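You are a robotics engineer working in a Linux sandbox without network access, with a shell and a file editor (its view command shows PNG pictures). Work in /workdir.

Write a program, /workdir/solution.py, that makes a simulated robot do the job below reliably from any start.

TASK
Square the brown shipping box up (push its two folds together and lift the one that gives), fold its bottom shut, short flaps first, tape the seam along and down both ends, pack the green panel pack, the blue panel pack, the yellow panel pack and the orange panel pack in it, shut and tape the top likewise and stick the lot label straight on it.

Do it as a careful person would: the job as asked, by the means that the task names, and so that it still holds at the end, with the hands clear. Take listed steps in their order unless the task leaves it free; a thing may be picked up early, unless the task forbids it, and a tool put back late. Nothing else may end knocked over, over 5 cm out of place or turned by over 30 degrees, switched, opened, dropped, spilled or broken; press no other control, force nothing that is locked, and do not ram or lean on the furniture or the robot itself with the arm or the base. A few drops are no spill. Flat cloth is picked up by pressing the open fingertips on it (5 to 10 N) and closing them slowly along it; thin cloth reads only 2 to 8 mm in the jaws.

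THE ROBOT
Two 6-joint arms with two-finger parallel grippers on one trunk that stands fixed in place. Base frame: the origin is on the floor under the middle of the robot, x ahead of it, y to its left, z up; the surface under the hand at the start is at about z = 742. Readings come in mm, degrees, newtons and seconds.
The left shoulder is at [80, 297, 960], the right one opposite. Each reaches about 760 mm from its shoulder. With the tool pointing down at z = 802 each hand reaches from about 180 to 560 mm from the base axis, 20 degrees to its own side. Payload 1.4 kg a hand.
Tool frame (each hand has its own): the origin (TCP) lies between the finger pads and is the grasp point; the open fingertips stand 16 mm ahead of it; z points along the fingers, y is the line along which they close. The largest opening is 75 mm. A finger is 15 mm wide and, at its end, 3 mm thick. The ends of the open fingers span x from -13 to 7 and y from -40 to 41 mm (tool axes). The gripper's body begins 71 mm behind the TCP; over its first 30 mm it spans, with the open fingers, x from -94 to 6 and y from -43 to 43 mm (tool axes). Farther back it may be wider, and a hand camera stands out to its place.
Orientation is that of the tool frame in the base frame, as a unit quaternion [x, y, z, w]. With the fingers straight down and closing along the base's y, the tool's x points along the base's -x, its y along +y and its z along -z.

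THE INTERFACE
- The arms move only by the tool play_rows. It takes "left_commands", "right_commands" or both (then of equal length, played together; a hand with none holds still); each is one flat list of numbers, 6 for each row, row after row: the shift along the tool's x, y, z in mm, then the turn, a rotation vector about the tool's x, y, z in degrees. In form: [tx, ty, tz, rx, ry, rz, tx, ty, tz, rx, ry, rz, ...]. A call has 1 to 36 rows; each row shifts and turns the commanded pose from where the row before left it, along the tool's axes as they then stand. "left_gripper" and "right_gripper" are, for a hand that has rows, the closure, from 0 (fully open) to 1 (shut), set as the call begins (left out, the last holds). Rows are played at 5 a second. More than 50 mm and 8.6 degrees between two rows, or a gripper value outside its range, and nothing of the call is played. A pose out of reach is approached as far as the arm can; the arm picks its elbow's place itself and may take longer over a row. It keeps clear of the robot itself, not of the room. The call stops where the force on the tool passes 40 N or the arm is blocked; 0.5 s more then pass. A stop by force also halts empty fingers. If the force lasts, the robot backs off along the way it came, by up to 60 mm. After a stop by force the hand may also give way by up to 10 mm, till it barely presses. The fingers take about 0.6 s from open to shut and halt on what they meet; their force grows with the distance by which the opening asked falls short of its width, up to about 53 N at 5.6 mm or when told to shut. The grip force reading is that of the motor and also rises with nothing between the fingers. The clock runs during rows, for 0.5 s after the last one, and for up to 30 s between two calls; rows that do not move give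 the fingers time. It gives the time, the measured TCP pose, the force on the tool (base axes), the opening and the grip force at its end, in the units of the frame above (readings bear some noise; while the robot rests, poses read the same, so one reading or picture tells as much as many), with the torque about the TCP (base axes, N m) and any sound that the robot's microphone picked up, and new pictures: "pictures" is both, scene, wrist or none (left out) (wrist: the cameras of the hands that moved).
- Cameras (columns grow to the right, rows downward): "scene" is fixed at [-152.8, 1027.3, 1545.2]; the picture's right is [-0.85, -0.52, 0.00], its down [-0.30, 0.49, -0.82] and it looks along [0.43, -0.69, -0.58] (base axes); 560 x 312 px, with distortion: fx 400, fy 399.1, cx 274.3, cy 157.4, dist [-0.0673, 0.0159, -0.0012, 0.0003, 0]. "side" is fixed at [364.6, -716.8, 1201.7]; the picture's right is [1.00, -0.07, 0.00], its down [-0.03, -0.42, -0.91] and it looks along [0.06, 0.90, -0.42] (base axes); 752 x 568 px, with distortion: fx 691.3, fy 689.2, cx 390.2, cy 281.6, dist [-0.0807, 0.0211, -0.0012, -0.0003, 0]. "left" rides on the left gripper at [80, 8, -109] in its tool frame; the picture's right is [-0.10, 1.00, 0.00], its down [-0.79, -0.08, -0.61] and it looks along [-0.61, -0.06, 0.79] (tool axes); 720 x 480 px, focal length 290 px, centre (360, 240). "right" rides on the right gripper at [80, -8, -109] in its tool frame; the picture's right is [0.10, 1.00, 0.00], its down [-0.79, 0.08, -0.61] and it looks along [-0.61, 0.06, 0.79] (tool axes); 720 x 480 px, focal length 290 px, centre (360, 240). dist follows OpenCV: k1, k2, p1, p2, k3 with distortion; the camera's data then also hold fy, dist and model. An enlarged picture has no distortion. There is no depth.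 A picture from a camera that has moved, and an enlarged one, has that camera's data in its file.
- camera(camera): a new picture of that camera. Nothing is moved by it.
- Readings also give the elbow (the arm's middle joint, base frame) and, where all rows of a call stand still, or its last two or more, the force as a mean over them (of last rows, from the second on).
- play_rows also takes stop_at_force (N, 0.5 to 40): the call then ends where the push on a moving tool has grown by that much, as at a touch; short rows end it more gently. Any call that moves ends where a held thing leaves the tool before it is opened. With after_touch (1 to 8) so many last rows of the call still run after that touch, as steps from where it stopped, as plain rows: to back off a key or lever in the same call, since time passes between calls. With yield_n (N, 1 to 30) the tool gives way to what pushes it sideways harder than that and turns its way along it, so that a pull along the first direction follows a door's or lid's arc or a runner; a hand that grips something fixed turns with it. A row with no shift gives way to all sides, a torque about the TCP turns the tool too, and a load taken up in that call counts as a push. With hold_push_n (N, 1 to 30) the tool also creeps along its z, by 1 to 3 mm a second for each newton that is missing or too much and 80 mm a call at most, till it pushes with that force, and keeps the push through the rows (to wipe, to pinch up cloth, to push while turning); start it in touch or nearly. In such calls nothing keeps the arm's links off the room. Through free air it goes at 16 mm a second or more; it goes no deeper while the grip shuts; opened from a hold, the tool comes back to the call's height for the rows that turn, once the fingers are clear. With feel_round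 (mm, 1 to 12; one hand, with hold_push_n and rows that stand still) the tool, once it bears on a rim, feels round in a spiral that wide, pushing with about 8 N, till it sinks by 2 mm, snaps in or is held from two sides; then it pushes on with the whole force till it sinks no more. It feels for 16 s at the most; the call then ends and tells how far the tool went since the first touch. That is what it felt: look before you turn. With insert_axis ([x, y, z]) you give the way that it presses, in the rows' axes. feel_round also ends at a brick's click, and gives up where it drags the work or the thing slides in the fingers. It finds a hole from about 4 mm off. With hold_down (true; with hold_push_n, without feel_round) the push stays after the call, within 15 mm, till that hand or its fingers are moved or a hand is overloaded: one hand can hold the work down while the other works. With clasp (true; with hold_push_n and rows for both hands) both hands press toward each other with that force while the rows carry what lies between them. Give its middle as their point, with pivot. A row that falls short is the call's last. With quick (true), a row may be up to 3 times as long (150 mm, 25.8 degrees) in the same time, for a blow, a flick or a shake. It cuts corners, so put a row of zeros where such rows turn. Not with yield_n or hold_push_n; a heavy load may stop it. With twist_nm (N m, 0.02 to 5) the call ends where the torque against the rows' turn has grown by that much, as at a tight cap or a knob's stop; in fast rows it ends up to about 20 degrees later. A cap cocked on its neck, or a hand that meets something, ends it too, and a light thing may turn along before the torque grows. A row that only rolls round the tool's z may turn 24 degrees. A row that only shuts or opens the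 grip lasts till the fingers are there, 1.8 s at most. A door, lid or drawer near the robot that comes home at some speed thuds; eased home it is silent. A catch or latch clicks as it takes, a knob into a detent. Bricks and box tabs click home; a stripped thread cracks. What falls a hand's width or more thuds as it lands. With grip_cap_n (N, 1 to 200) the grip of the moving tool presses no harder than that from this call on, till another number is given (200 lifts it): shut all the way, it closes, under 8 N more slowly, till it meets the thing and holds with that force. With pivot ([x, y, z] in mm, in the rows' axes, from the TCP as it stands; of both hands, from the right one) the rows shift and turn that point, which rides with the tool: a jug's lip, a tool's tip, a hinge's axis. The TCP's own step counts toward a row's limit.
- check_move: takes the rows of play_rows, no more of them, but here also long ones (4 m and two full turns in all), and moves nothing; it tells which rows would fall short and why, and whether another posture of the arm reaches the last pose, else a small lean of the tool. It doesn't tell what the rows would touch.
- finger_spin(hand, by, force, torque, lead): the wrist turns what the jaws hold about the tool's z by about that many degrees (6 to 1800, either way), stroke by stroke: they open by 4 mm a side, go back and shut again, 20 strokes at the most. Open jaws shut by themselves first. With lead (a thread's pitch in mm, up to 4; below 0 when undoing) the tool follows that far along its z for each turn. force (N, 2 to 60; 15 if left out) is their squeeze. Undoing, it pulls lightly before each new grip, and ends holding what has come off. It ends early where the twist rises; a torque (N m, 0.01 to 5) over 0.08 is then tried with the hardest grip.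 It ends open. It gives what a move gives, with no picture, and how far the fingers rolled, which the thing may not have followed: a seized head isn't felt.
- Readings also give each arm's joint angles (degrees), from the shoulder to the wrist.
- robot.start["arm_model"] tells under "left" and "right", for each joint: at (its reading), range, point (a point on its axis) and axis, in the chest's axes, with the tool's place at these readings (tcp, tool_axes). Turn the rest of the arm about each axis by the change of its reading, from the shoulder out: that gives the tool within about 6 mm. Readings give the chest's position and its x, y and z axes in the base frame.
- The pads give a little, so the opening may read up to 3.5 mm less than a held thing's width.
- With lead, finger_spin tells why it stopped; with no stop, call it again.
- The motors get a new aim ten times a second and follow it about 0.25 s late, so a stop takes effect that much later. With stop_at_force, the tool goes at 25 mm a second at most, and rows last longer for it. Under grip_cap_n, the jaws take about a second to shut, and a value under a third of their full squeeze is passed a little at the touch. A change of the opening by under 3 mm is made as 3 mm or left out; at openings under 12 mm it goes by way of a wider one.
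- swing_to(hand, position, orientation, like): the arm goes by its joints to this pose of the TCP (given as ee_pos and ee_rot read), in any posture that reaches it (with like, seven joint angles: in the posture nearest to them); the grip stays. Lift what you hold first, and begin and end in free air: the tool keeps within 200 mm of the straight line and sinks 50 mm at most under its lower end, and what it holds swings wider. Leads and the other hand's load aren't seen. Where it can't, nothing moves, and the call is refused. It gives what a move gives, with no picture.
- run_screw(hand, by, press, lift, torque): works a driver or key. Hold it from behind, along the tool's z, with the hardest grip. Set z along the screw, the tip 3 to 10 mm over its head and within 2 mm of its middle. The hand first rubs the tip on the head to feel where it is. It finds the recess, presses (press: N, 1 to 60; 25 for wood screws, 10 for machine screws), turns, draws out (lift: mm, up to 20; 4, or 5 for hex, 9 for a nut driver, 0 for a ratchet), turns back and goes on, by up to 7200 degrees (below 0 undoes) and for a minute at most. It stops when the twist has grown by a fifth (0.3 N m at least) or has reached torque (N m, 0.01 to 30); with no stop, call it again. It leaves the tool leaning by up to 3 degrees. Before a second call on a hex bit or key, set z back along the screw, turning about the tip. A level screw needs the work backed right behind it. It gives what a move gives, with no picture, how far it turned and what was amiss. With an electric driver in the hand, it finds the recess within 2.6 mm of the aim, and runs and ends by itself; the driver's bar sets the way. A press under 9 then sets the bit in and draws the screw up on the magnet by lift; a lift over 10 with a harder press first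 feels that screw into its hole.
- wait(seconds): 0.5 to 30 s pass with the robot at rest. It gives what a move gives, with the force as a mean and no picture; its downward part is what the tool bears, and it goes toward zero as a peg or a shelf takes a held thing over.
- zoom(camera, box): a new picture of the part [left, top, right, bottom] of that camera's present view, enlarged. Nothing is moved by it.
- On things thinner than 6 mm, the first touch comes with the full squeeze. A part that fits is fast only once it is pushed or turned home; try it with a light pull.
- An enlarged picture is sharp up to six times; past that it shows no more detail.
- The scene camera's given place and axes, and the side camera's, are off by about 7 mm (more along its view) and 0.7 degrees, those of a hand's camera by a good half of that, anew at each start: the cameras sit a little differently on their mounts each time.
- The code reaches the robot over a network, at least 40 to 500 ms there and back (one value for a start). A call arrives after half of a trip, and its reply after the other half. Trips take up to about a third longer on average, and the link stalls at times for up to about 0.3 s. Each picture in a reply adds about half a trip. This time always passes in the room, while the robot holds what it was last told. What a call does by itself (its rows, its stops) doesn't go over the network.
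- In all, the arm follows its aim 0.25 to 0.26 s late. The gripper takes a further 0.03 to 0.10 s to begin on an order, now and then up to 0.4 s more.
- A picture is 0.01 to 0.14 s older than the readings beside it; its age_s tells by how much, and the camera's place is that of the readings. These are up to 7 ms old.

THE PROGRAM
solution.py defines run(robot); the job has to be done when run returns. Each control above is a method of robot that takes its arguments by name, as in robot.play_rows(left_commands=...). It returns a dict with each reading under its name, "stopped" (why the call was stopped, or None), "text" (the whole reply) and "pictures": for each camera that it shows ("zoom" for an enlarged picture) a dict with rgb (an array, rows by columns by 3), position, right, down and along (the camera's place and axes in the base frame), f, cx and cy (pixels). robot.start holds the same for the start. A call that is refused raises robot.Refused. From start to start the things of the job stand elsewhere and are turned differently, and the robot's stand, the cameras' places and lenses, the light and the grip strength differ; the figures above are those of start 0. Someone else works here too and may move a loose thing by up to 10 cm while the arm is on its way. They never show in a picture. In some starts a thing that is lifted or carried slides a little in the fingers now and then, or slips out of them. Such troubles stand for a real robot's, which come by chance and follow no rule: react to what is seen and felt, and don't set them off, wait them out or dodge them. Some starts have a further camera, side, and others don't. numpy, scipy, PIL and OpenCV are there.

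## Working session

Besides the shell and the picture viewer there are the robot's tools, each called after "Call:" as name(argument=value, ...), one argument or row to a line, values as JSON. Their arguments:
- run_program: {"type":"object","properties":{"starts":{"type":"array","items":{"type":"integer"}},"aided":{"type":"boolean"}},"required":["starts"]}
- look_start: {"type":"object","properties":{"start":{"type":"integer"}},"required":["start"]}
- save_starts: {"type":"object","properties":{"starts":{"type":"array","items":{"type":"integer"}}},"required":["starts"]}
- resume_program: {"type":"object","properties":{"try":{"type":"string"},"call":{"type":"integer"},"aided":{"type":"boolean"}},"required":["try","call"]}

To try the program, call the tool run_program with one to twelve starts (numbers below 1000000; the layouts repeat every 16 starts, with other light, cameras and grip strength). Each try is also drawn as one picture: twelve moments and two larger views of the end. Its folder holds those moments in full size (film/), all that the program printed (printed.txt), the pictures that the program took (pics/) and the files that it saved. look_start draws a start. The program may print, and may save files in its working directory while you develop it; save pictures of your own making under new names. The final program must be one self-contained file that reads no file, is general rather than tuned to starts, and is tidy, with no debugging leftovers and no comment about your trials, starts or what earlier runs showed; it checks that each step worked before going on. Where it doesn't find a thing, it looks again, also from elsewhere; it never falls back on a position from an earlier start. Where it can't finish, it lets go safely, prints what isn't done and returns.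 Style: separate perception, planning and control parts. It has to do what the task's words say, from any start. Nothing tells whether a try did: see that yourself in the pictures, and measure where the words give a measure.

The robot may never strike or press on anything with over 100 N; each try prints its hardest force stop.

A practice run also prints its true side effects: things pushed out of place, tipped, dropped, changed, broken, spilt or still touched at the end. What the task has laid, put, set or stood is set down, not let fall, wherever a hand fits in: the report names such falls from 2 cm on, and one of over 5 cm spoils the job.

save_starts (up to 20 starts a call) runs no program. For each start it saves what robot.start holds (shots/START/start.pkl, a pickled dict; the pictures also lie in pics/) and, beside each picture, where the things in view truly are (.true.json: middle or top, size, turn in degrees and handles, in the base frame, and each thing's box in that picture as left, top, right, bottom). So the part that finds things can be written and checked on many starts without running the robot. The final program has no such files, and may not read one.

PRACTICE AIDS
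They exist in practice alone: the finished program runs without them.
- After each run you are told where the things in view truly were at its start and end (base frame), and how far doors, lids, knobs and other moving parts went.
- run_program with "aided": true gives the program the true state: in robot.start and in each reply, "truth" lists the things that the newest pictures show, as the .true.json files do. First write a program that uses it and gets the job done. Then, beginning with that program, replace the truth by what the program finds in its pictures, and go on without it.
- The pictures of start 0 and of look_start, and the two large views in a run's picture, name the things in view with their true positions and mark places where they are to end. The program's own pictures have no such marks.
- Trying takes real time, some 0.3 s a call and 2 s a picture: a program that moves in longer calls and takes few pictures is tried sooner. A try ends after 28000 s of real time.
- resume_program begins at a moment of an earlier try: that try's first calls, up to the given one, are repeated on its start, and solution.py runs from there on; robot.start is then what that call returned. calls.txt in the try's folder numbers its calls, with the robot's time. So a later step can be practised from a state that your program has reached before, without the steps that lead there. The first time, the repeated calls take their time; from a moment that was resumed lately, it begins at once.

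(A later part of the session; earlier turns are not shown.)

```bash
cd /workdir && ls && wc -l src/*.py
```

```text
build.py
dev
old
pics
runs
shots
solution.py
src
start0
tools
view
   131 src/10_geometry.py
   105 src/20_arm.py
   126 src/25_things.py
    88 src/30_view.py
   192 src/40_calibration.py
   128 src/45_fitting.py
   125 src/47_scene.py
   283 src/55_strokes.py
   104 src/60_clearance.py
   285 src/65_planner.py
   190 src/70_control.py
   183 src/80_worker.py
   426 src/90_job.py
  2366 total
```

```bash
cd /workdir && cat src/90_job.py
```

```text
# ======================================================================================
# Control: the job
# ======================================================================================


class Job(Worker):
    """The steps of the job; each one looks before it acts and checks what it has done."""

    def __init__(self, robot):
        super().__init__(robot)
        self.spot = self.room = self.gun_home = None
        self.packed = []

    def steps(self):
        return [('look the table over', self.survey), ('square the box up', self.square), ('stand it bottom up', self.stand_up),
                ('fold the bottom shut', self.fold_bottom), ('tape the bottom', self.tape), ('turn the box upright', self.flip),
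                *[('pack the %s panel pack' % colour, partial(self.pack, colour)) for colour in PACK_COLOURS],
                ('fold the top shut', self.fold_top), ('tape the top', self.tape), ('put the tape gun back', self.return_gun),
                ('stick the lot label on', self.label), ('take the hands clear', self.finish)]

    # ---- getting ready

    def calibrate(self):
        """Measures both arms' errors by viewing the still scene from many postures; gives the scene's points."""
        rig, postures = self.rig, np.array(CALIBRATION_POSTURES, float)
        for hand in sorted(HANDS, key=lambda hand: -SIDE[hand] * rig.tool(hand).p[1]):
            rig.arms[hand].errors[:] = 0
            rig.travel(hand, rig.arms[hand].forward(postures[0]), self.scene.blocks(), WIDEST)
        views = []
        for posture in postures:
            rig.sweep({hand: [posture] for hand in HANDS})
            views += rig.look(*HANDS)
        points, sound = calibrate_arms(rig.arms, views)
        if not sound:
            raise Setback('the arms could not be calibrated')
        return points

    def survey(self):
        self.scene.fixed = FURNITURE + [find_card(self.calibrate()), NOT_YET_SEEN[1]]
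        views = self.look_around()
        for name in self.scene:
            self.find(name, views)
        error = height_error(self.scene, views)
        for arm in self.rig.arms.values():
            arm.errors[8] -= error
        for view in views:
            view.place()
        for name in self.scene:
            self.note(name, views)
        self.scene.fixed, self.scene.table = self.scene.fixed[:-1], find_table(views)
        self.spot, self.room = self.plan.work_spot()
        self.gun_home = self.scene['tape gun'].pose

    def hand_for(self, colour):
        return 'left' if self.locate(colour).pose.p[1] > self.spot.p[1] else 'right'

    def take_pack(self, hand, colour, tilts):
        self.take(hand, colour, lambda thing: need(*self.plan.pack_grip(thing, hand, tilts), 'grip the %s' % title(colour), -10))

    def move_pack(self, colour, room):
        """Sets a pack down out of the way, where it is easy to pick up."""
        hand = self.hand_for(colour)
        self.take_pack(hand, colour, (0, 12, 25, 40))
        load = self.rig.loads[hand]
        grips = [load.grip, Pose(load.grip.p, axes(-EZ, load.grip.R[:, 0] * EX))]
        self.set_down(hand, self.plan.parking(load.thing, hand, grips, room, range(0, 360, 45)))

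    def make_room(self, room):
        for name in self.plan.in_the_way(room):
            self.persist(self.turn_gun if name == 'tape gun' else partial(self.move_pack, name), np.vstack([room, self.room]))

    # ---- squaring the box up

    def square(self):
        """Opens the flat box and works its corners till they stay square."""
        box = self.see_box(sleeve(self.scene['box'].joints[0]))
        for height in (-1, -2.3, .2, -1.6, -.4, -3, -1, -2, 0):
            box, shift = self.lay_sleeve_out(box)
            if box.joints[0] < 5:
                self.part_folds(box.pose, height)
                box = self.see_box(sleeve(12))
            else:
                self.raise_fold(box.pose, box.joints[0], shift)
                box = self.see_box(sleeve(88), box.pose @ Pose(EX * shift))
            if box.joints[0] > 82:
                return
        raise Failure('the box does not open')

    def lay_sleeve_out(self, box):
        """Draws the flat box to where both hands reach its folds, and clears the room round it."""
        for may_drag in (True, True, False):
            goal, shift, room = self.plan.squaring_plan(box.pose, self.spot, may_drag and box.joints[0] < 5)
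            self.make_room(room)
            if goal is box.pose:
                return box, shift
            self.perform([Motion(hand, dragging_path(box.pose, goal, hand)) for hand in HANDS], 7)
            box = self.see_box(pose=goal)

    def part_folds(self, flat, height):
        """Pushes the folds together, harder and harder, and lifts the right one; that takes a push right on its crease."""
        rig = self.rig
        for hand, step in fold_pinch(flat, 2, 0, 12).items():
            self.go(hand, step.moved(EZ * 30), 0)
        self.confirm_box()
        height += self.feel_height(flat)

        def pinch(*how):
            left, right = fold_pinch(flat, *how).values()
            return {'left': [left], 'right': [right.moved(EZ * height)]}

        def closing():
            return sum(rig.overshoot(hand) for hand in HANDS)
        rig.follow(pinch(2, 0, 12), step=7)
        rig.settle('right', .7)
        for force in (1, 5):
            rig.follow(pinch(2, force), step=4)
        slack = closing()
        for force in (8, 11, 14, 17, 20) if slack < 18 else ():
            rig.follow(pinch(30, force), step=4)
            if closing() > np.clip(slack, -4, 8) - 7:
                rig.follow(together([fold_raising(flat, angle, fold_lift) for angle in (50, 62)]), step=7)
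                break
        rig.follow(together([fold_pinch(flat, 30, 2), fold_pinch(flat, 12, 0, 12)]), step=8)
        rig.follow({hand: [rig.target(hand).moved(EZ * 40)] for hand in HANDS})

    def feel_height(self, flat):
        """How much higher than expected the right fingertip finds the flat box's top."""
        rig = self.rig
        top = [fold_lift(flat @ Pose((-165, 0, 4.5 + above)), 2, -EZ * force) for above, force in ((20, 0), (0, 0), (0, 4))]
        rig.move('right', top[0])
        rig.move('right', *top[1:], step=6, rest=1)
        error = np.clip(-rig.overshoot('right'), -6, 6)
        rig.move('right', top[0], fold_pinch(flat, 2, 0, 12)['right'].moved(EZ * 25))
        return error

    def raise_fold(self, flat, angle, shift):
        """Raises the right fold and bends the corners past square, so that they spring back to it."""
        strokes = squaring_strokes(flat, shift, angle)
        for hand, opening in zip(HANDS, (0, HOOK_OPENING)):
            self.go(hand, strokes['ready'][hand][0], opening)
        self.confirm_box()
        for name, stroke in strokes.items():
            self.rig.follow(stroke, step=14 if name == 'leave' else 8, rest=4 * (name == 'bend'))

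    def stand_up(self):
        tube = self.see_box()
        if self.plan.both(self.plan.roll, tube.pose, self.spot, *MOVABLE)[1] < 0:
            goal = self.plan.rolling_start(tube.pose, self.spot)
            self.move_box(self.plan.align, goal, 'turn the sleeve')
            self.see_box(pose=goal)
        self.move_box(self.plan.roll, self.spot, 'stand the box up')
        self.see_box(standing_box(UPTURNED_RIM), at_height(self.spot, UPTURNED_RIM))

    def move_box(self, way, goal, what):
        motions = need(*self.plan.both(way, self.scene['box'].pose, goal, *MOVABLE), what, -6)
        self.make_room(np.vstack([self.plan.swept(motions), self.room]))
        self.perform(motions)

    def turn_box(self, yaw, tolerance):
        """Turns the standing box on the spot with a fingertip at each of two opposite corners."""
        for _ in range(ATTEMPTS):
            box = self.scene['box'].pose
            if abs(wrap(yaw - box.yaw)) < tolerance:
                return
            across = level((yaw + box.yaw) / 2 + 90)
            goal = flat_pose(box.p + across * np.clip((self.spot.p - box.p) @ across, -15, 15), yaw)
            motions, score = self.plan.both(self.plan.spin, box, goal)
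            if score < 8:
                motions, score = max((motions, score), self.plan.both(self.plan.spin, box, flat_pose(box.p, yaw), ends=True),
                                     key=lambda plan: plan[1])
            self.perform(need(motions, score, 'turn the box'))
            self.see_box(pose=goal)

    def flip(self):
        self.turn_box(facing_robot(*self.see_box().pose.p[:2]).yaw, 4)
        self.move_box(self.plan.flip, self.spot, 'turn the box over')
        box = self.see_box(standing_box(UPRIGHT_RIM), at_height(self.spot, UPRIGHT_RIM)).pose
        if (tape_contrasts(at_height(box, UPTURNED_RIM), self.rig.look(*HANDS))[:9] > 3 * TAPE_CONTRAST).all():
            self.scene.put(standing_box(UPTURNED_RIM, 90, 90), at_height(box, UPTURNED_RIM))
            raise Setback('the box has not turned over')

    # ---- folding flaps

    def crease(self, box, hands, start, top):
        """Bends short flaps far down into the box, so that they spring back to about level."""
        rig = self.rig
        rig.follow({hand: [short_flap(box, hand, a, force=np.clip((a - start) / 5, 0, 4.5) if start < 90 else 4.5)
                           for a in [*range(start, top, 10), top]] for hand in hands}, step=10, rest=3)
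        rig.follow({hand: [short_flap(box, hand, a) for a in range(top - 10, 55, -10)]
                    + [short_flap(box, hand, 55, 60), short_flap(box, hand, 10, 100)] for hand in hands}, step=14)

    def fold_long(self, box, hands):
        """Folds long flaps down, the near one ahead, pressing as hard as each crease asks; tells whether they went."""
        rig, at = self.rig, partial(long_flap, box.pose)
        angles = {hand: box.joints[4 if hand == 'left' else 3] for hand in hands}
        forces = dict.fromkeys(hands, 5.5)
        for hand in hands:
            self.go(hand, at(hand, angles[hand] - 10, 0, 95), FLAP_OPENING[hand])
        rig.follow({hand: [at(hand, angles[hand] - 10)] for hand in hands}, step=10)
        for _ in range(20):
            limits = {'left': angles.get('right', 90) / 1.3 if angles.get('right', 90) < 80 else 90, 'right': angles.get('left', 90) * 1.3}
            aims = {hand: min(angles[hand] + 13, limits[hand] + 13, 90) for hand in hands}
            rig.follow({hand: [at(hand, aims[hand], forces[hand])] for hand in hands}, step=8)
            for hand in hands:
                lag = -rig.overshoot(hand)
                angles[hand], forces[hand] = aims[hand] - lag, forces[hand] + lag / 7
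            if max(angles[hand] - aims[hand] for hand in hands) > 30 or max(forces.values()) > 13:
                break
            if min(angles.values()) > 75:
                rig.follow({hand: [at(hand, 90, forces[hand] + 1)] for hand in hands}, step=8, rest=2)
                return True
        rig.follow({hand: [at(hand, min(aims[hand], 45), radius=80), at(hand, 0, radius=110)] for hand in hands}, step=12)
        return False

    def let_flaps_go(self, box):
        self.rig.follow({hand: [long_flap(box, hand, a, max(0, a - 48) / 7) for a in range(90, 29, -10)]
                         + [long_flap(box, hand, 30, 0, 95, 70)] for hand in HANDS}, step=10)
        if self.see_box(standing_box(box.p[2], 80, 48)).joints[3:].min() < 35:
            raise Setback('a long flap has not stayed folded')

    def fold_bottom(self):
        box = self.see_box()
        if box.joints[3:].max() < 20:
            for hand in HANDS:
                self.go(hand, short_flap(box.pose, hand, -30, 55), 0)
            self.confirm_box()
            self.crease(box.pose, HANDS, -10, 166)
            box = self.see_box(standing_box(UPTURNED_RIM, 85, 0))
        if not self.fold_long(box, HANDS):
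            raise Setback('the long flaps are blocked')
        self.let_flaps_go(box.pose)

    def fold_top(self):
        """The packs leave room to crease the right short flap only; the left one is held down till a long flap covers it."""
        rig, box = self.rig, self.see_box()
        at = {'left': partial(short_flap, box.pose, 'left', aside=28), 'right': partial(short_flap, box.pose, 'right')}
        short_first = box.joints[3:].max() < 20
        if short_first:
            for hand in HANDS:
                self.go(hand, at[hand](-30, 55), 0)
            self.confirm_box()
            rig.follow({hand: [at[hand](a, force=np.clip(a / 5, 0, 4.5)) for a in range(-10, 91, 10)] for hand in HANDS}, step=10)
            rig.move('left', at['left'](96, 40, 5, 19), at['left'](96, 40, 14, 19), step=8)
            self.crease(box.pose, ['right'], 100, 166)
            rig.move('left', at['left'](96, 40, 0, 25), at['left'](96, 60, 0, 30), at['left'](96, 60, 19, 30), step=8)
        if not self.fold_long(box, ['right']):
            raise Setback('the near flap is blocked')
        rig.move('right', *[long_flap(box.pose, 'right', 90, force, 38, 17) for force in (8, 19)], step=8)
        if short_first:
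            rig.move('left', at['left'](90, 60, 0, 30), at['left'](60, 80, 0, 30), at['left'](10, 110), step=12)
        if not self.fold_long(box, ['left']):
            raise Setback('the far flap is blocked')
        self.let_flaps_go(box.pose)

    # ---- packing

    def pack(self, colour):
        rig, hand = self.rig, self.hand_for(colour)
        if self.plan.pack_grip(self.scene[colour], hand, (0,))[1] < 0:
            self.move_pack(colour, self.room)
        self.take_pack(hand, colour, (0,))
        box = self.see_box().pose
        x, y, layer = PACK_SLOTS[len(self.packed)]
        slot = x, y, MAT_Z + 2 * BOARD + layer * self.packed[-2].bulk[0][0][2] if layer else MAT_Z + 2 * BOARD

        def way_in():
            return need(*self.plan.packing(box, hand, self.check_load(hand), slot), 'reach into the box').steps
        entry, *inside = way_in()
        self.go(hand, entry, then=inside)
        *way, low, standing = way_in()
        rig.move(hand, *way, step=12)
        rig.settle(hand)
        rig.move(hand, low, step=9)
        rig.move(hand, standing, step=4)
        thing, place = rig.loads[hand].thing, rig.tool(hand) @ rig.loads[hand].grip.inv()
        if rig.tool(hand).p[2] - standing.pose.p[2] > 15:
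            rig.move(hand, *way[::-1], step=12)
            raise Setback('the %s does not go down' % title(colour))
        self.release(hand, rig.opening(hand) + 9)
        rig.move(hand, *way[::-1], step=15)
        if not shows_pack(*rig.look(hand), thing, place):
            raise Setback('the %s is not seen in the box' % title(colour))
        self.packed.append(self.scene.pop(colour))

    # ---- taping

    def turn_gun(self, room):
        """Lays the gun out of the way, turned so that the wrist can take it in its working grip."""
        self.take('right', 'tape gun', self.plan.carry_grip)
        load = self.rig.loads['right']
        self.set_down('right', self.plan.parking(load.thing, 'right', [load.grip, WORK_GRIP], room, (76, 90, 104, -76, -90, -104)))

    def tape(self):
        self.see_box()
        self.turn_box(TAPING_YAW, 7)
        gun = self.locate('tape gun')
        if self.plan.gripping(gun, gun.pose, 'right', WORK_GRIP) < 3:
            self.persist(self.turn_gun, self.room)
        self.take('right', 'tape gun', lambda gun: WORK_GRIP)
        self.rig.move('right', (gun.source @ WORK_GRIP).moved(EZ * GUN_LIFT), step=15)
        box = self.see_box().pose
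        self.lay_tape(box)
        self.set_down('right', gun.source)
        views = self.watch_box((box.yaw - 10, box.yaw + 140))
        box = self.find('box', views)
        if box.joints[3:].min() < 78 or (tape_contrasts(box.pose, views) < TAPE_CONTRAST).any():
            raise Setback('the tape does not run all along the seam and down both ends')

    def lay_tape(self, box):
        """Rolls tape up the right end, along the seam and down the left end, while the left hand holds the flaps and the box."""
        rig = self.rig
        steady = need(*self.plan.steadying(box, rig.loads['right']), 'hold the box for taping').steps
        self.go('left', seam_hold(box, 80), WIDEST)
        rig.move('left', seam_hold(box, 45), seam_hold(box, 30, 11), seam_hold(box, 0, 11), step=8, rest=2)
        rig.grip('left', 30)
        self.scene.put(standing_box(box.p[2], 90, 90, 10), box)
        self.go('right', taping_strokes(box, rig.loads['right'].grip)['ready'][0])
        strokes = taping_strokes(box, self.check_load('right').grip)
        self.roll_on(strokes['up'])
        self.roll_on(strokes['over'])
        rig.move('left', seam_hold(box), seam_hold(box, 30), step=12)
        self.go('left', steady[0], 0)
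        rig.move('left', *steady[1:], step=8)
        rig.move('right', *strokes['along'], step=8)
        self.roll_on(strokes['down'] + strokes['cut'])
        rig.move('left', *steady[1::-1], step=12)
        rig.travel('left', self.rest_pose('left'), self.scene.blocks())
        rig.move('right', *strokes['off'], step=14)

    def roll_on(self, stroke):
        """Presses the roller on where the stroke begins to press, and shifts the rest to where the surface is felt to be."""
        rig = self.rig
        pressed = next(k for k, step in enumerate(stroke) if step.push.any()) + 2
        rig.move('right', *stroke[:pressed], step=8)
        felt = unit(stroke[pressed].push) * np.clip(rig.overshoot('right'), -5, 15)
        rig.move('right', *[step.moved(felt) for step in stroke[pressed:]], step=8)

    def return_gun(self):
        if moved_much(self.gun_home, self.locate('tape gun').pose, 15, 8):
            self.take('right', 'tape gun', lambda gun: self.plan.carry_grip(gun, self.gun_home))
            if moved_much(self.gun_home, self.set_down('right', self.gun_home).pose, 25, 12):
                raise Setback('the tape gun does not lie where it lay')

    # ---- labelling

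    def label(self):
        rig, box = self.rig, self.see_box().pose
        if not rig.loads['left']:
            self.peel_label(box)
        place, pitch = need(*self.plan.label_place(box, rig.loads['left'].grip), 'lay the label on')
        over, *lowering = label_lowering(place, pitch)
        self.square_label(over)
        self.press_label_on(place, [pose @ rig.loads['left'].grip for pose in lowering])
        views = self.watch_box()
        stuck = fit_shape(self.scene['lot label'].shape, views, place)
        if not stuck.sound() or abs(wrap(stuck.pose.yaw - self.find('box', views).pose.yaw, 90)) > 8:
            raise Failure('the label does not lie straight on the box')

    def peel_label(self, box):
        rig, where = self.rig, self.scene['lot label'].pose.p
        self.go('left', self.plan.viewpoint('left', where, heading(outward('left', where)), self.plan.space(), 230, 62))
        label = self.find('lot label', rig.look('left'))
        bearing, way, tilt = need(*self.plan.label_pinch(label, box), 'take the label')
        ready, pinch, *off = peeling_path(label.pose, label_grip(bearing, way, tilt))
        self.go('left', ready, LABEL_OPENING)
        rig.settle('left')
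        rig.move('left', pinch, step=8)
        rig.settle('left')
        rig.grip('left', 0)
        rig.move('left', *off, step=6)
        rig.loads['left'] = Load(label, label_grip(bearing, way))

    def square_label(self, over):
        """Brings the label to this pose over its place, as the right camera sees it from above."""
        rig, label = self.rig, self.scene['lot label']
        self.go('left', over @ rig.loads['left'].grip)
        self.go('right', self.plan.viewpoint('right', over.p, over.yaw - 130, self.plan.space(spheres=rig.spheres('left')), 220, 72), WIDEST)
        for _ in range(2):
            grip = rig.loads['left'].grip
            twist = label_twist(label, rig.look('right'), rig.tool('left') @ grip.inv())
            rig.loads['left'] = twist and Load(label, twist.inv() @ grip)
            if not twist:
                raise Setback('the label is not in the fingers')
            rig.move('left', over @ rig.loads['left'].grip, step=8)
            rig.settle('left')

    def press_label_on(self, place, lowering):
        rig, laid = self.rig, lowering[-1]
        rig.move('left', *lowering, step=5)
        rig.loads['left'] = None
        R = need(*self.plan.dabbing(place, rig.spheres('left')), 'press the label on', -15)
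        first = label_dab(place, R, 25)
        self.go('right', first[0], 0)
        rig.move('right', *first[1:4], step=8)
        rig.grip('left', 8)
        rig.move('left', backed(laid, 15), step=4)
        rig.move('left', backed(laid, 45), backed(laid, 60, 36), step=10)
        self.go('left', self.rest_pose('left'))
        rig.move('right', *first[4:], *label_dab(place, R, 0), *label_dab(place, R, -30), step=8)

    def finish(self):
        for hand in HANDS:
            self.go(hand, self.rest_pose(hand))

    def give_up(self):
        """Sets down what the hands hold and takes them out of the way."""
        self.recover()
        if self.rig.loads['left']:
            self.go('left', (self.scene['lot label'].pose @ self.rig.loads['left'].grip).moved(EZ * 15))
            self.release('left', LABEL_OPENING)
        self.finish()


def run(robot):
    job = Job(robot)
    steps = job.steps()
    try:
        while steps:
            job.persist(steps[0][1])
            steps.pop(0)
    except Failure as failure:
        print('Stopped because %s. Not done: %s.' % (failure, '; '.join(name for name, _ in steps)))
        try:
            job.persist(job.give_up)
        except Failure as failure:
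            print('The hands could not be cleared because %s.' % failure)
```

```bash
cd /workdir && cat src/70_control.py src/80_worker.py
```

```text
# ======================================================================================
# Control: moving the hands
# ======================================================================================

ROWS_PER_CALL = 36


class Rig:
    """Moves the hands by their true poses and keeps the latest readings."""

    def __init__(self, robot):
        self.robot, self.reading = robot, robot.start
        self.arms = {hand: Arm(hand) for hand in HANDS}
        self.aim = {hand: self.read_pose(hand) for hand in HANDS}
        self.last = dict.fromkeys(HANDS)
        self.loads = dict.fromkeys(HANDS)
        self.unsure = dict.fromkeys(HANDS, False)

    def read_pose(self, hand):
        return Pose(self.reading[hand + '_ee_pos'], Rotation.from_quat(self.reading[hand + '_ee_rot']).as_matrix())

    def angles(self, hand):
        return np.array(self.reading[hand + '_joint angles'])[[0, 1, 3, 4, 5, 6]]

    def asked(self, hand):
        return self.arms[hand].inverse(self.aim[hand])[0]

    def opening(self, hand):
        return self.reading[hand + '_width']

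    def force(self, hand):
        return np.array(self.reading.get(hand + '_mean force') or self.reading[hand + '_force'])

    def torques(self, hand):
        """Outside torques on the joints, from how far the motors trail their command."""
        return np.clip((self.angles(hand) - self.asked(hand)) / JOINT_GIVE, -3, 3)

    def tool(self, hand):
        """Where the tool truly is."""
        return self.arms[hand].correction(self.angles(hand), self.torques(hand)) @ self.read_pose(hand)

    def weight(self, hand):
        return Step(None).forces(self.loads[hand])

    def target(self, hand):
        """The true pose that the present command stands for."""
        return self.last[hand].pose if self.last[hand] else self.arms[hand].pose_at(self.asked(hand), self.weight(hand))

    def angles_for(self, hand, goal):
        step = as_step(goal)
        return self.arms[hand].angles_for(step.pose, step.forces(self.loads[hand]))

    def look(self, *hands):
        """New pictures from these hands' cameras, once they have come to rest."""
        self.play({hand: [self.aim[hand]] for hand in hands}, pictures='wrist')
        return [View(self.reading['pictures'][hand], self.arms[hand], self.angles(hand), self.opening(hand), self.torques(hand),
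                     Body(self.arms[OTHER[hand]], self.opening(OTHER[hand])).spheres(self.angles(OTHER[hand]))) for hand in hands]

    def call(self, control, **arguments):
        try:
            self.reading = getattr(self.robot, control)(**arguments)
        except self.robot.Refused as refusal:
            self.last = dict.fromkeys(HANDS)
            raise Setback('a move was refused (%s)' % refusal) from refusal

    def play(self, commands, openings=None, **options):
        """Plays commanded poses, one a row; tells whether a touch that was asked for ended them."""
        count = max(map(len, commands.values()))
        commands = {hand: poses + poses[-1:] * (count - len(poses)) for hand, poses in commands.items()}
        for first in range(0, count, ROWS_PER_CALL):
            parts = {hand: [self.aim[hand]] + poses[first:first + ROWS_PER_CALL] for hand, poses in commands.items()}
            arguments = {hand + '_gripper': 1 - float(mm) / WIDEST for hand, mm in (openings or {}).items() if mm is not None}
            for hand, poses in parts.items():
                steps = [a.inv() @ b for a, b in zip(poses, poses[1:])]
                arguments[hand + '_commands'] = [float(x) for step in steps for x in (*step.p, *to_rotvec(step.R))]
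            self.call('play_rows', **arguments, **options)
            self.aim.update({hand: poses[-1] for hand, poses in parts.items()})
            short = [hand for hand in parts if self.reading['stopped'] or hand + ' hand out of reach' in self.reading['text']]
            for hand in short:
                self.aim[hand], self.last[hand], self.unsure[hand] = self.aim_after_stop(hand, parts[hand]), None, True
                if re.search(hand + ' hand.*left the tool', self.reading['stopped'] or ''):
                    self.loads[hand] = None
            if short and self.reading['stopped'] and 'stop_at_force' in options:
                return True
            if short:
                raise Setback('a move was ' + (self.reading['stopped'] or 'out of reach').split(';')[0])
        return False

    def aim_after_stop(self, hand, poses):
        """A touch leaves the command on the rows' line, as far along as the tool got; other stops leave it at the tool."""
        if not self.reading['stopped']:
            arm, q = self.arms[hand], self.angles(hand)
            return arm.forward(q - JOINT_GIVE * arm.torques(q, self.weight(hand)))
        if 'now the measured one' in self.reading['stopped']:
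            return self.read_pose(hand)
        named = re.search(r'row (\d+)', self.reading['stopped'])
        last = min(int(named.group(1)), len(poses) - 1) if named else len(poses) - 1
        first = max(last - 3, 0) if named else 0
        line = [poses[i].blend(poses[i + 1], part) for i in range(first, last) for part in np.linspace(0, 1, 11)]
        now = self.read_pose(hand)
        return min(line[::-1] or poses[:1], key=lambda pose: np.hypot(*(pose.gap(now) * vec(1, 3))))

    def resync(self, hand):
        """In free air: makes the robot's commanded pose the known one again."""
        aim, self.unsure[hand] = self.aim[hand], False
        self.call('swing_to', hand=hand, position=aim.p.tolist(), orientation=Rotation.from_matrix(aim.R).as_quat().tolist(),
                  like=list(self.reading[hand + '_joint angles']))

    def follow(self, paths, openings=None, step=30, spin=6, rest=0, **options):
        """Leads the hands through their waypoints together, `step` mm and `spin` degrees a row at most."""
        at = {hand: self.last[hand] or Step(self.target(hand)) for hand in paths}
        drift = {hand: self.asked(hand) - self.angles_for(hand, at[hand])[0] for hand in paths}
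        commands = {hand: [] for hand in paths}
        for i in range(max(map(len, paths.values()))):
            to = {hand: as_step(path[min(i, len(path) - 1)]) for hand, path in paths.items()}
            count = 1
            for hand in paths:
                now, then = (commands[hand] or [self.aim[hand]])[-1], self.arms[hand].forward(self.angles_for(hand, to[hand])[0])
                count = max(count, int(np.ceil(np.max(now.gap(then) / vec(step, spin)))))
            for hand in paths:
                for part in np.arange(1, count + 1) / count:
                    q = self.angles_for(hand, at[hand].blend(to[hand], part))[0] + drift[hand] * (1 - part) * (i == 0)
                    commands[hand].append(self.arms[hand].forward(q))
            at = to
        self.last.update(at)
        return self.play({hand: poses + poses[-1:] * rest for hand, poses in commands.items()}, openings, **options)

    def move(self, hand, *waypoints, **options):
        return self.follow({hand: waypoints}, **options)

    def shift(self, hand, by, **options):
        return self.move(hand, self.target(hand).moved(by), **options)

    def grip(self, hand, opening, rows=3, **options):
        self.play({hand: [self.aim[hand]] * rows}, {hand: opening}, **options)

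    def overshoot(self, hand):
        """How far the pressing point of the tool lies beyond its intended place, along its push."""
        step = self.last[hand]
        return (self.tool(hand) @ step.at - step.pose @ step.at) @ unit(step.push)

    def sweep(self, routes, openings=None, pace=1.0):
        """Leads the arms by their joints through lists of joint angles."""
        commands = {}
        for hand, route in routes.items():
            if self.unsure[hand]:
                self.resync(hand)
            arm = self.arms[hand]
            commands[hand], at, self.last[hand] = [], self.asked(hand), None
            for q in route:
                probe = [arm.forward(at + (q - at) * part) for part in np.linspace(0, 1, 21)]
                count = int(np.ceil(max(1, 20 * np.max([a.gap(b) / vec(42, 8) / pace for a, b in zip(probe, probe[1:])]))))
                commands[hand] += [arm.forward(at + (q - at) * (k + 1) / count) for k in range(count)]
                commands[hand] += commands[hand][-1:] * (q is not route[-1])
                at = q
        self.play(commands, openings)

    def body(self, hand, opening=None):
        return Body(self.arms[hand], self.opening(hand) if opening is None else opening, self.loads[hand] and self.loads[hand].spheres)

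    def spheres(self, hand):
        return self.body(hand).spheres(self.angles(hand))

    def travel(self, hand, goal, blocks, opening=None):
        """Takes a hand through free air to a pose, clear of the blocks and of the other arm."""
        arm, pose, space = self.arms[hand], as_step(goal).pose, Space(blocks, self.spheres(OTHER[hand]))
        ends = arm.angles_for(self.target(hand))[0], arm.angles_for(pose)[0]
        before = self.opening(hand)
        after = before if opening is None else opening
        tight = abs(after - before) > 8 and min(space.clearance(self.body(hand, max(before, after)), q) for q in ends) < 12
        if tight and after < before:
            self.grip(hand, after, 2)
        route = find_route(self.body(hand, min(before, after) if tight else max(before, after)), space, *ends)
        route = [q - JOINT_GIVE * arm.torques(q, self.weight(hand)) for q in route[:-1]] + [self.angles_for(hand, pose)[0]]
        self.sweep({hand: route}, None if tight else {hand: opening}, .7 if self.loads[hand] else 1)
        if self.tool(hand).gap(pose)[0] > 25:
            raise Setback('something holds the %s arm back' % hand)
        if tight and after > before:
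            self.grip(hand, after, 2)

    def settle(self, hand, tolerance=1.0):
        """Nudges a resting hand until it is truly where it was sent."""
        goal = self.target(hand)
        for _ in range(2):
            tool, target = self.tool(hand), self.target(hand)
            if not tolerance < np.max(tool.gap(goal) / vec(1, .7)) < 10:
                break
            self.move(hand, Pose(target.p + goal.p - tool.p, goal.R @ tool.R.T @ target.R))


# ======================================================================================
# Control: looking, picking up and setting down
# ======================================================================================

ATTEMPTS = 4


def moved_much(before, after, distance=10, angle=6):
    return (before.gap(after) > vec(distance, angle)).any()


class Worker:
    """The robot's basic skills."""

    def __init__(self, robot):
        self.rig, self.scene = Rig(robot), Scene()
        self.plan = Planner(self.rig.arms, self.scene)

    def persist(self, action, *arguments):
        """Does something, backing off and starting anew after each setback."""
        for attempt in range(ATTEMPTS):
            try:
                if attempt:
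                    self.recover()
                return action(*arguments)
            except Setback as setback:
                if attempt == ATTEMPTS - 1:
                    raise
                print('Trying again: %s.' % setback)

    def recover(self):
        """Takes the hands off whatever they touch, and sets a pack or the gun back where it was taken from."""
        rig, paths = self.rig, {}
        for hand in HANDS:
            tool = rig.tool(hand)
            ways = [tool.moved(EZ * up - tool.R[:, 2] * back) for up, back in ((15, 35), (35, 10), (0, 35), (0, 15), (0, 0))]
            motions = [Motion(hand, [way], rig.opening(hand), rig.loads[hand]) for way in ways]
            paths[hand] = [tool] + self.plan.choose(motions, self.plan.space(spheres=rig.spheres(OTHER[hand])))[0].steps
        rig.follow(paths, step=10)
        for hand, load in rig.loads.items():
            if load and load.thing.name in MOVABLE:
                if rig.opening(hand) < 12:
                    rig.loads[hand] = None
                else:
                    self.set_down(hand, load.thing.source)

    def go(self, hand, goal, opening=None, then=()):
        """Takes a hand to a pose; the other hand first makes way for that and for the waypoints that follow."""
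        rig, other = self.rig, OTHER[hand]
        there = self.plan.swept([Motion(hand, [goal, *then], WIDEST, rig.loads[hand])])
        pressing = rig.last[other] and rig.last[other].push.any()
        if not pressing and not rig.loads[other] and apart(there, rig.spheres(other)) < (30 if then else 5):
            rig.travel(other, self.rest_pose(other), self.scene.blocks())
        rig.travel(hand, goal, self.scene.blocks(), opening)

    def rest_pose(self, hand):
        return self.rig.arms[hand].forward(vec(*SURVEY_POSTURES[0]))

    def perform(self, motions, step=10):
        """Brings both hands to the box and leads them through their motions together."""
        for motion in motions:
            self.go(motion.hand, motion.steps[0], motion.opening)
        self.confirm_box()
        self.rig.follow({motion.hand: motion.steps[1:] for motion in motions}, step=step)

    # ---- looking

    def look_around(self, aside=0):
        """Views of the whole table from both hands."""
        rig, views = self.rig, []
        for posture in np.array(SURVEY_POSTURES, float) - (aside, 0, 0, 0, 0, aside):
            for hand in HANDS:
                pose = rig.arms[hand].forward(posture)
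                space = self.plan.space(spheres=rig.spheres(OTHER[hand]))
                if not rig.loads[hand] and self.plan.rate(Motion(hand, [pose], WIDEST), space=space) > -30 \
                        and space.clearance(rig.body(hand, WIDEST), posture) > 10:
                    rig.travel(hand, rig.arms[hand].pose_at(posture), self.scene.blocks(), WIDEST)
                    views += rig.look(hand)
        return views

    def note(self, name, views):
        """Updates a thing's place from these views; gives the thing if they show it."""
        found = recognise(self.scene[name], views) if views else None
        if not found:
            return None
        thing, sighting = found
        thing.joints = sighting.joints
        return self.scene.put(thing, at_height(sighting.pose, thing.z))

    def find(self, name, views=()):
        """Finds a thing in these views, or else by looking around from several places."""
        thing = self.note(name, views) or self.note(name, self.look_around()) or self.note(name, self.look_around(25))
        if not thing:
            raise Setback('the %s is not to be seen' % title(name))
        return thing

    def watch_box(self, bearings=(-60, 60)):
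        """Views of the box from each free hand."""
        middle = self.scene['box'].blocks()[0].pose.p
        hands = [hand for hand in HANDS if not self.rig.loads[hand]]
        for hand in hands:
            space = self.plan.space(spheres=self.rig.spheres(OTHER[hand]))
            self.go(hand, self.plan.viewpoint(hand, middle, bearings[HANDS.index(hand)], space), WIDEST)
        return self.rig.look(*hands)

    def see_box(self, form=None, pose=None):
        """Looks at the box, which is expected to have this form and pose."""
        self.scene.put(form or self.scene['box'], pose or self.scene['box'].pose)
        return self.find('box', self.watch_box())

    def confirm_box(self):
        """A last look from where the hands are, to make sure that the box and the things round it are where they expect them."""
        box, views = self.scene['box'], self.rig.look(*HANDS)
        sighting = fit_shape(Shape(box.shape.layers, box.joints, box.shape.spreads), views, box.pose)
        if sighting.share < .5 or sighting.sound() and moved_much(box.pose, sighting.pose, 12):
            self.note('box', views)
            raise Setback('the box has moved')
        if self.keep_track(views):
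            raise Setback('something has been moved')

    def keep_track(self, views):
        """Notes the packs and the gun where these views show them shifted; tells whether any is."""
        things = [thing for name, thing in self.scene.items() if name in MOVABLE and thing.pose]
        places = [(thing, moved_to(thing, views)) for thing in things]
        return any([self.scene.put(thing, place) for thing, place in places if place])

    # ---- picking up and setting down

    def locate(self, name):
        return self.scene[name] if self.scene[name].pose else self.find(name)

    def take(self, hand, name, choose_grip):
        """Grips a thing where a last look from above finds it, and lifts it."""
        rig, thing, (opening, force) = self.rig, self.locate(name), HANDLING[name]
        for _ in range(ATTEMPTS):
            grip, expected = choose_grip(thing), thing.pose
            above = [(expected @ grip).moved(EZ * height) for height in (HOVER, 55)]
            above = need(*self.plan.choose([Motion(hand, [pose]) for pose in above], None), 'reach the %s' % title(name), -6).steps[0].pose
            self.go(hand, above, opening)
            views = rig.look(hand)
            thing = self.find(name, views)
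            if not self.keep_track(views) and not moved_much(expected, thing.pose) and not moved_much(above, rig.target(hand)):
                break
        else:
            raise Setback('the %s does not stay put' % title(name))
        tool = thing.pose @ grip
        rig.move(hand, tool.moved(EZ * 40), tool, step=12)
        rig.settle(hand)
        rig.grip(hand, 0, 5, grip_cap_n=force)
        if abs(rig.opening(hand) - thing.bulk[0][0][1] + 1) > 6 or rig.tool(hand).gap(tool)[0] > 10:
            rig.grip(hand, opening, grip_cap_n=200)
            rig.move(hand, above)
            raise Setback('the grip on the %s missed' % title(name))
        rig.loads[hand], thing.source, thing.pose = Load(thing, grip), thing.pose, None
        rig.move(hand, tool.moved(EZ * 55), step=9)

    def check_load(self, hand):
        """Sees how the held thing lies between the fingers."""
        rig, load = self.rig, self.rig.loads[hand]
        view, = rig.look(hand)
        sighting = fit_shape(load.thing.shape, [view], view.tool @ load.grip.inv(), IN_FINGERS)
        if sighting.share > .35:
            rig.loads[hand] = Load(load.thing, sighting.pose.inv() @ view.tool)
        return rig.loads[hand]

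    def release(self, hand, opening):
        self.rig.last[hand], self.rig.loads[hand] = Step(self.rig.target(hand)), None
        self.rig.shift(hand, 0 * EZ)
        self.rig.grip(hand, opening, grip_cap_n=200)

    def set_down(self, hand, place):
        """Sets the held thing down on the table, and sees that it lies there."""
        rig, thing = self.rig, self.rig.loads[hand].thing
        self.go(hand, (place @ rig.loads[hand].grip).moved(EZ * 55))
        tool = place @ self.check_load(hand).grip
        rig.move(hand, tool.moved(EZ * 40), tool.moved(EZ * 8), step=10)
        rig.move(hand, tool.moved(-EZ), step=4)
        self.release(hand, HANDLING[thing.name][0])
        self.scene.put(thing, place)
        rig.move(hand, tool.moved(EZ * 55), step=15)
        return self.find(thing.name, rig.look(hand))
```

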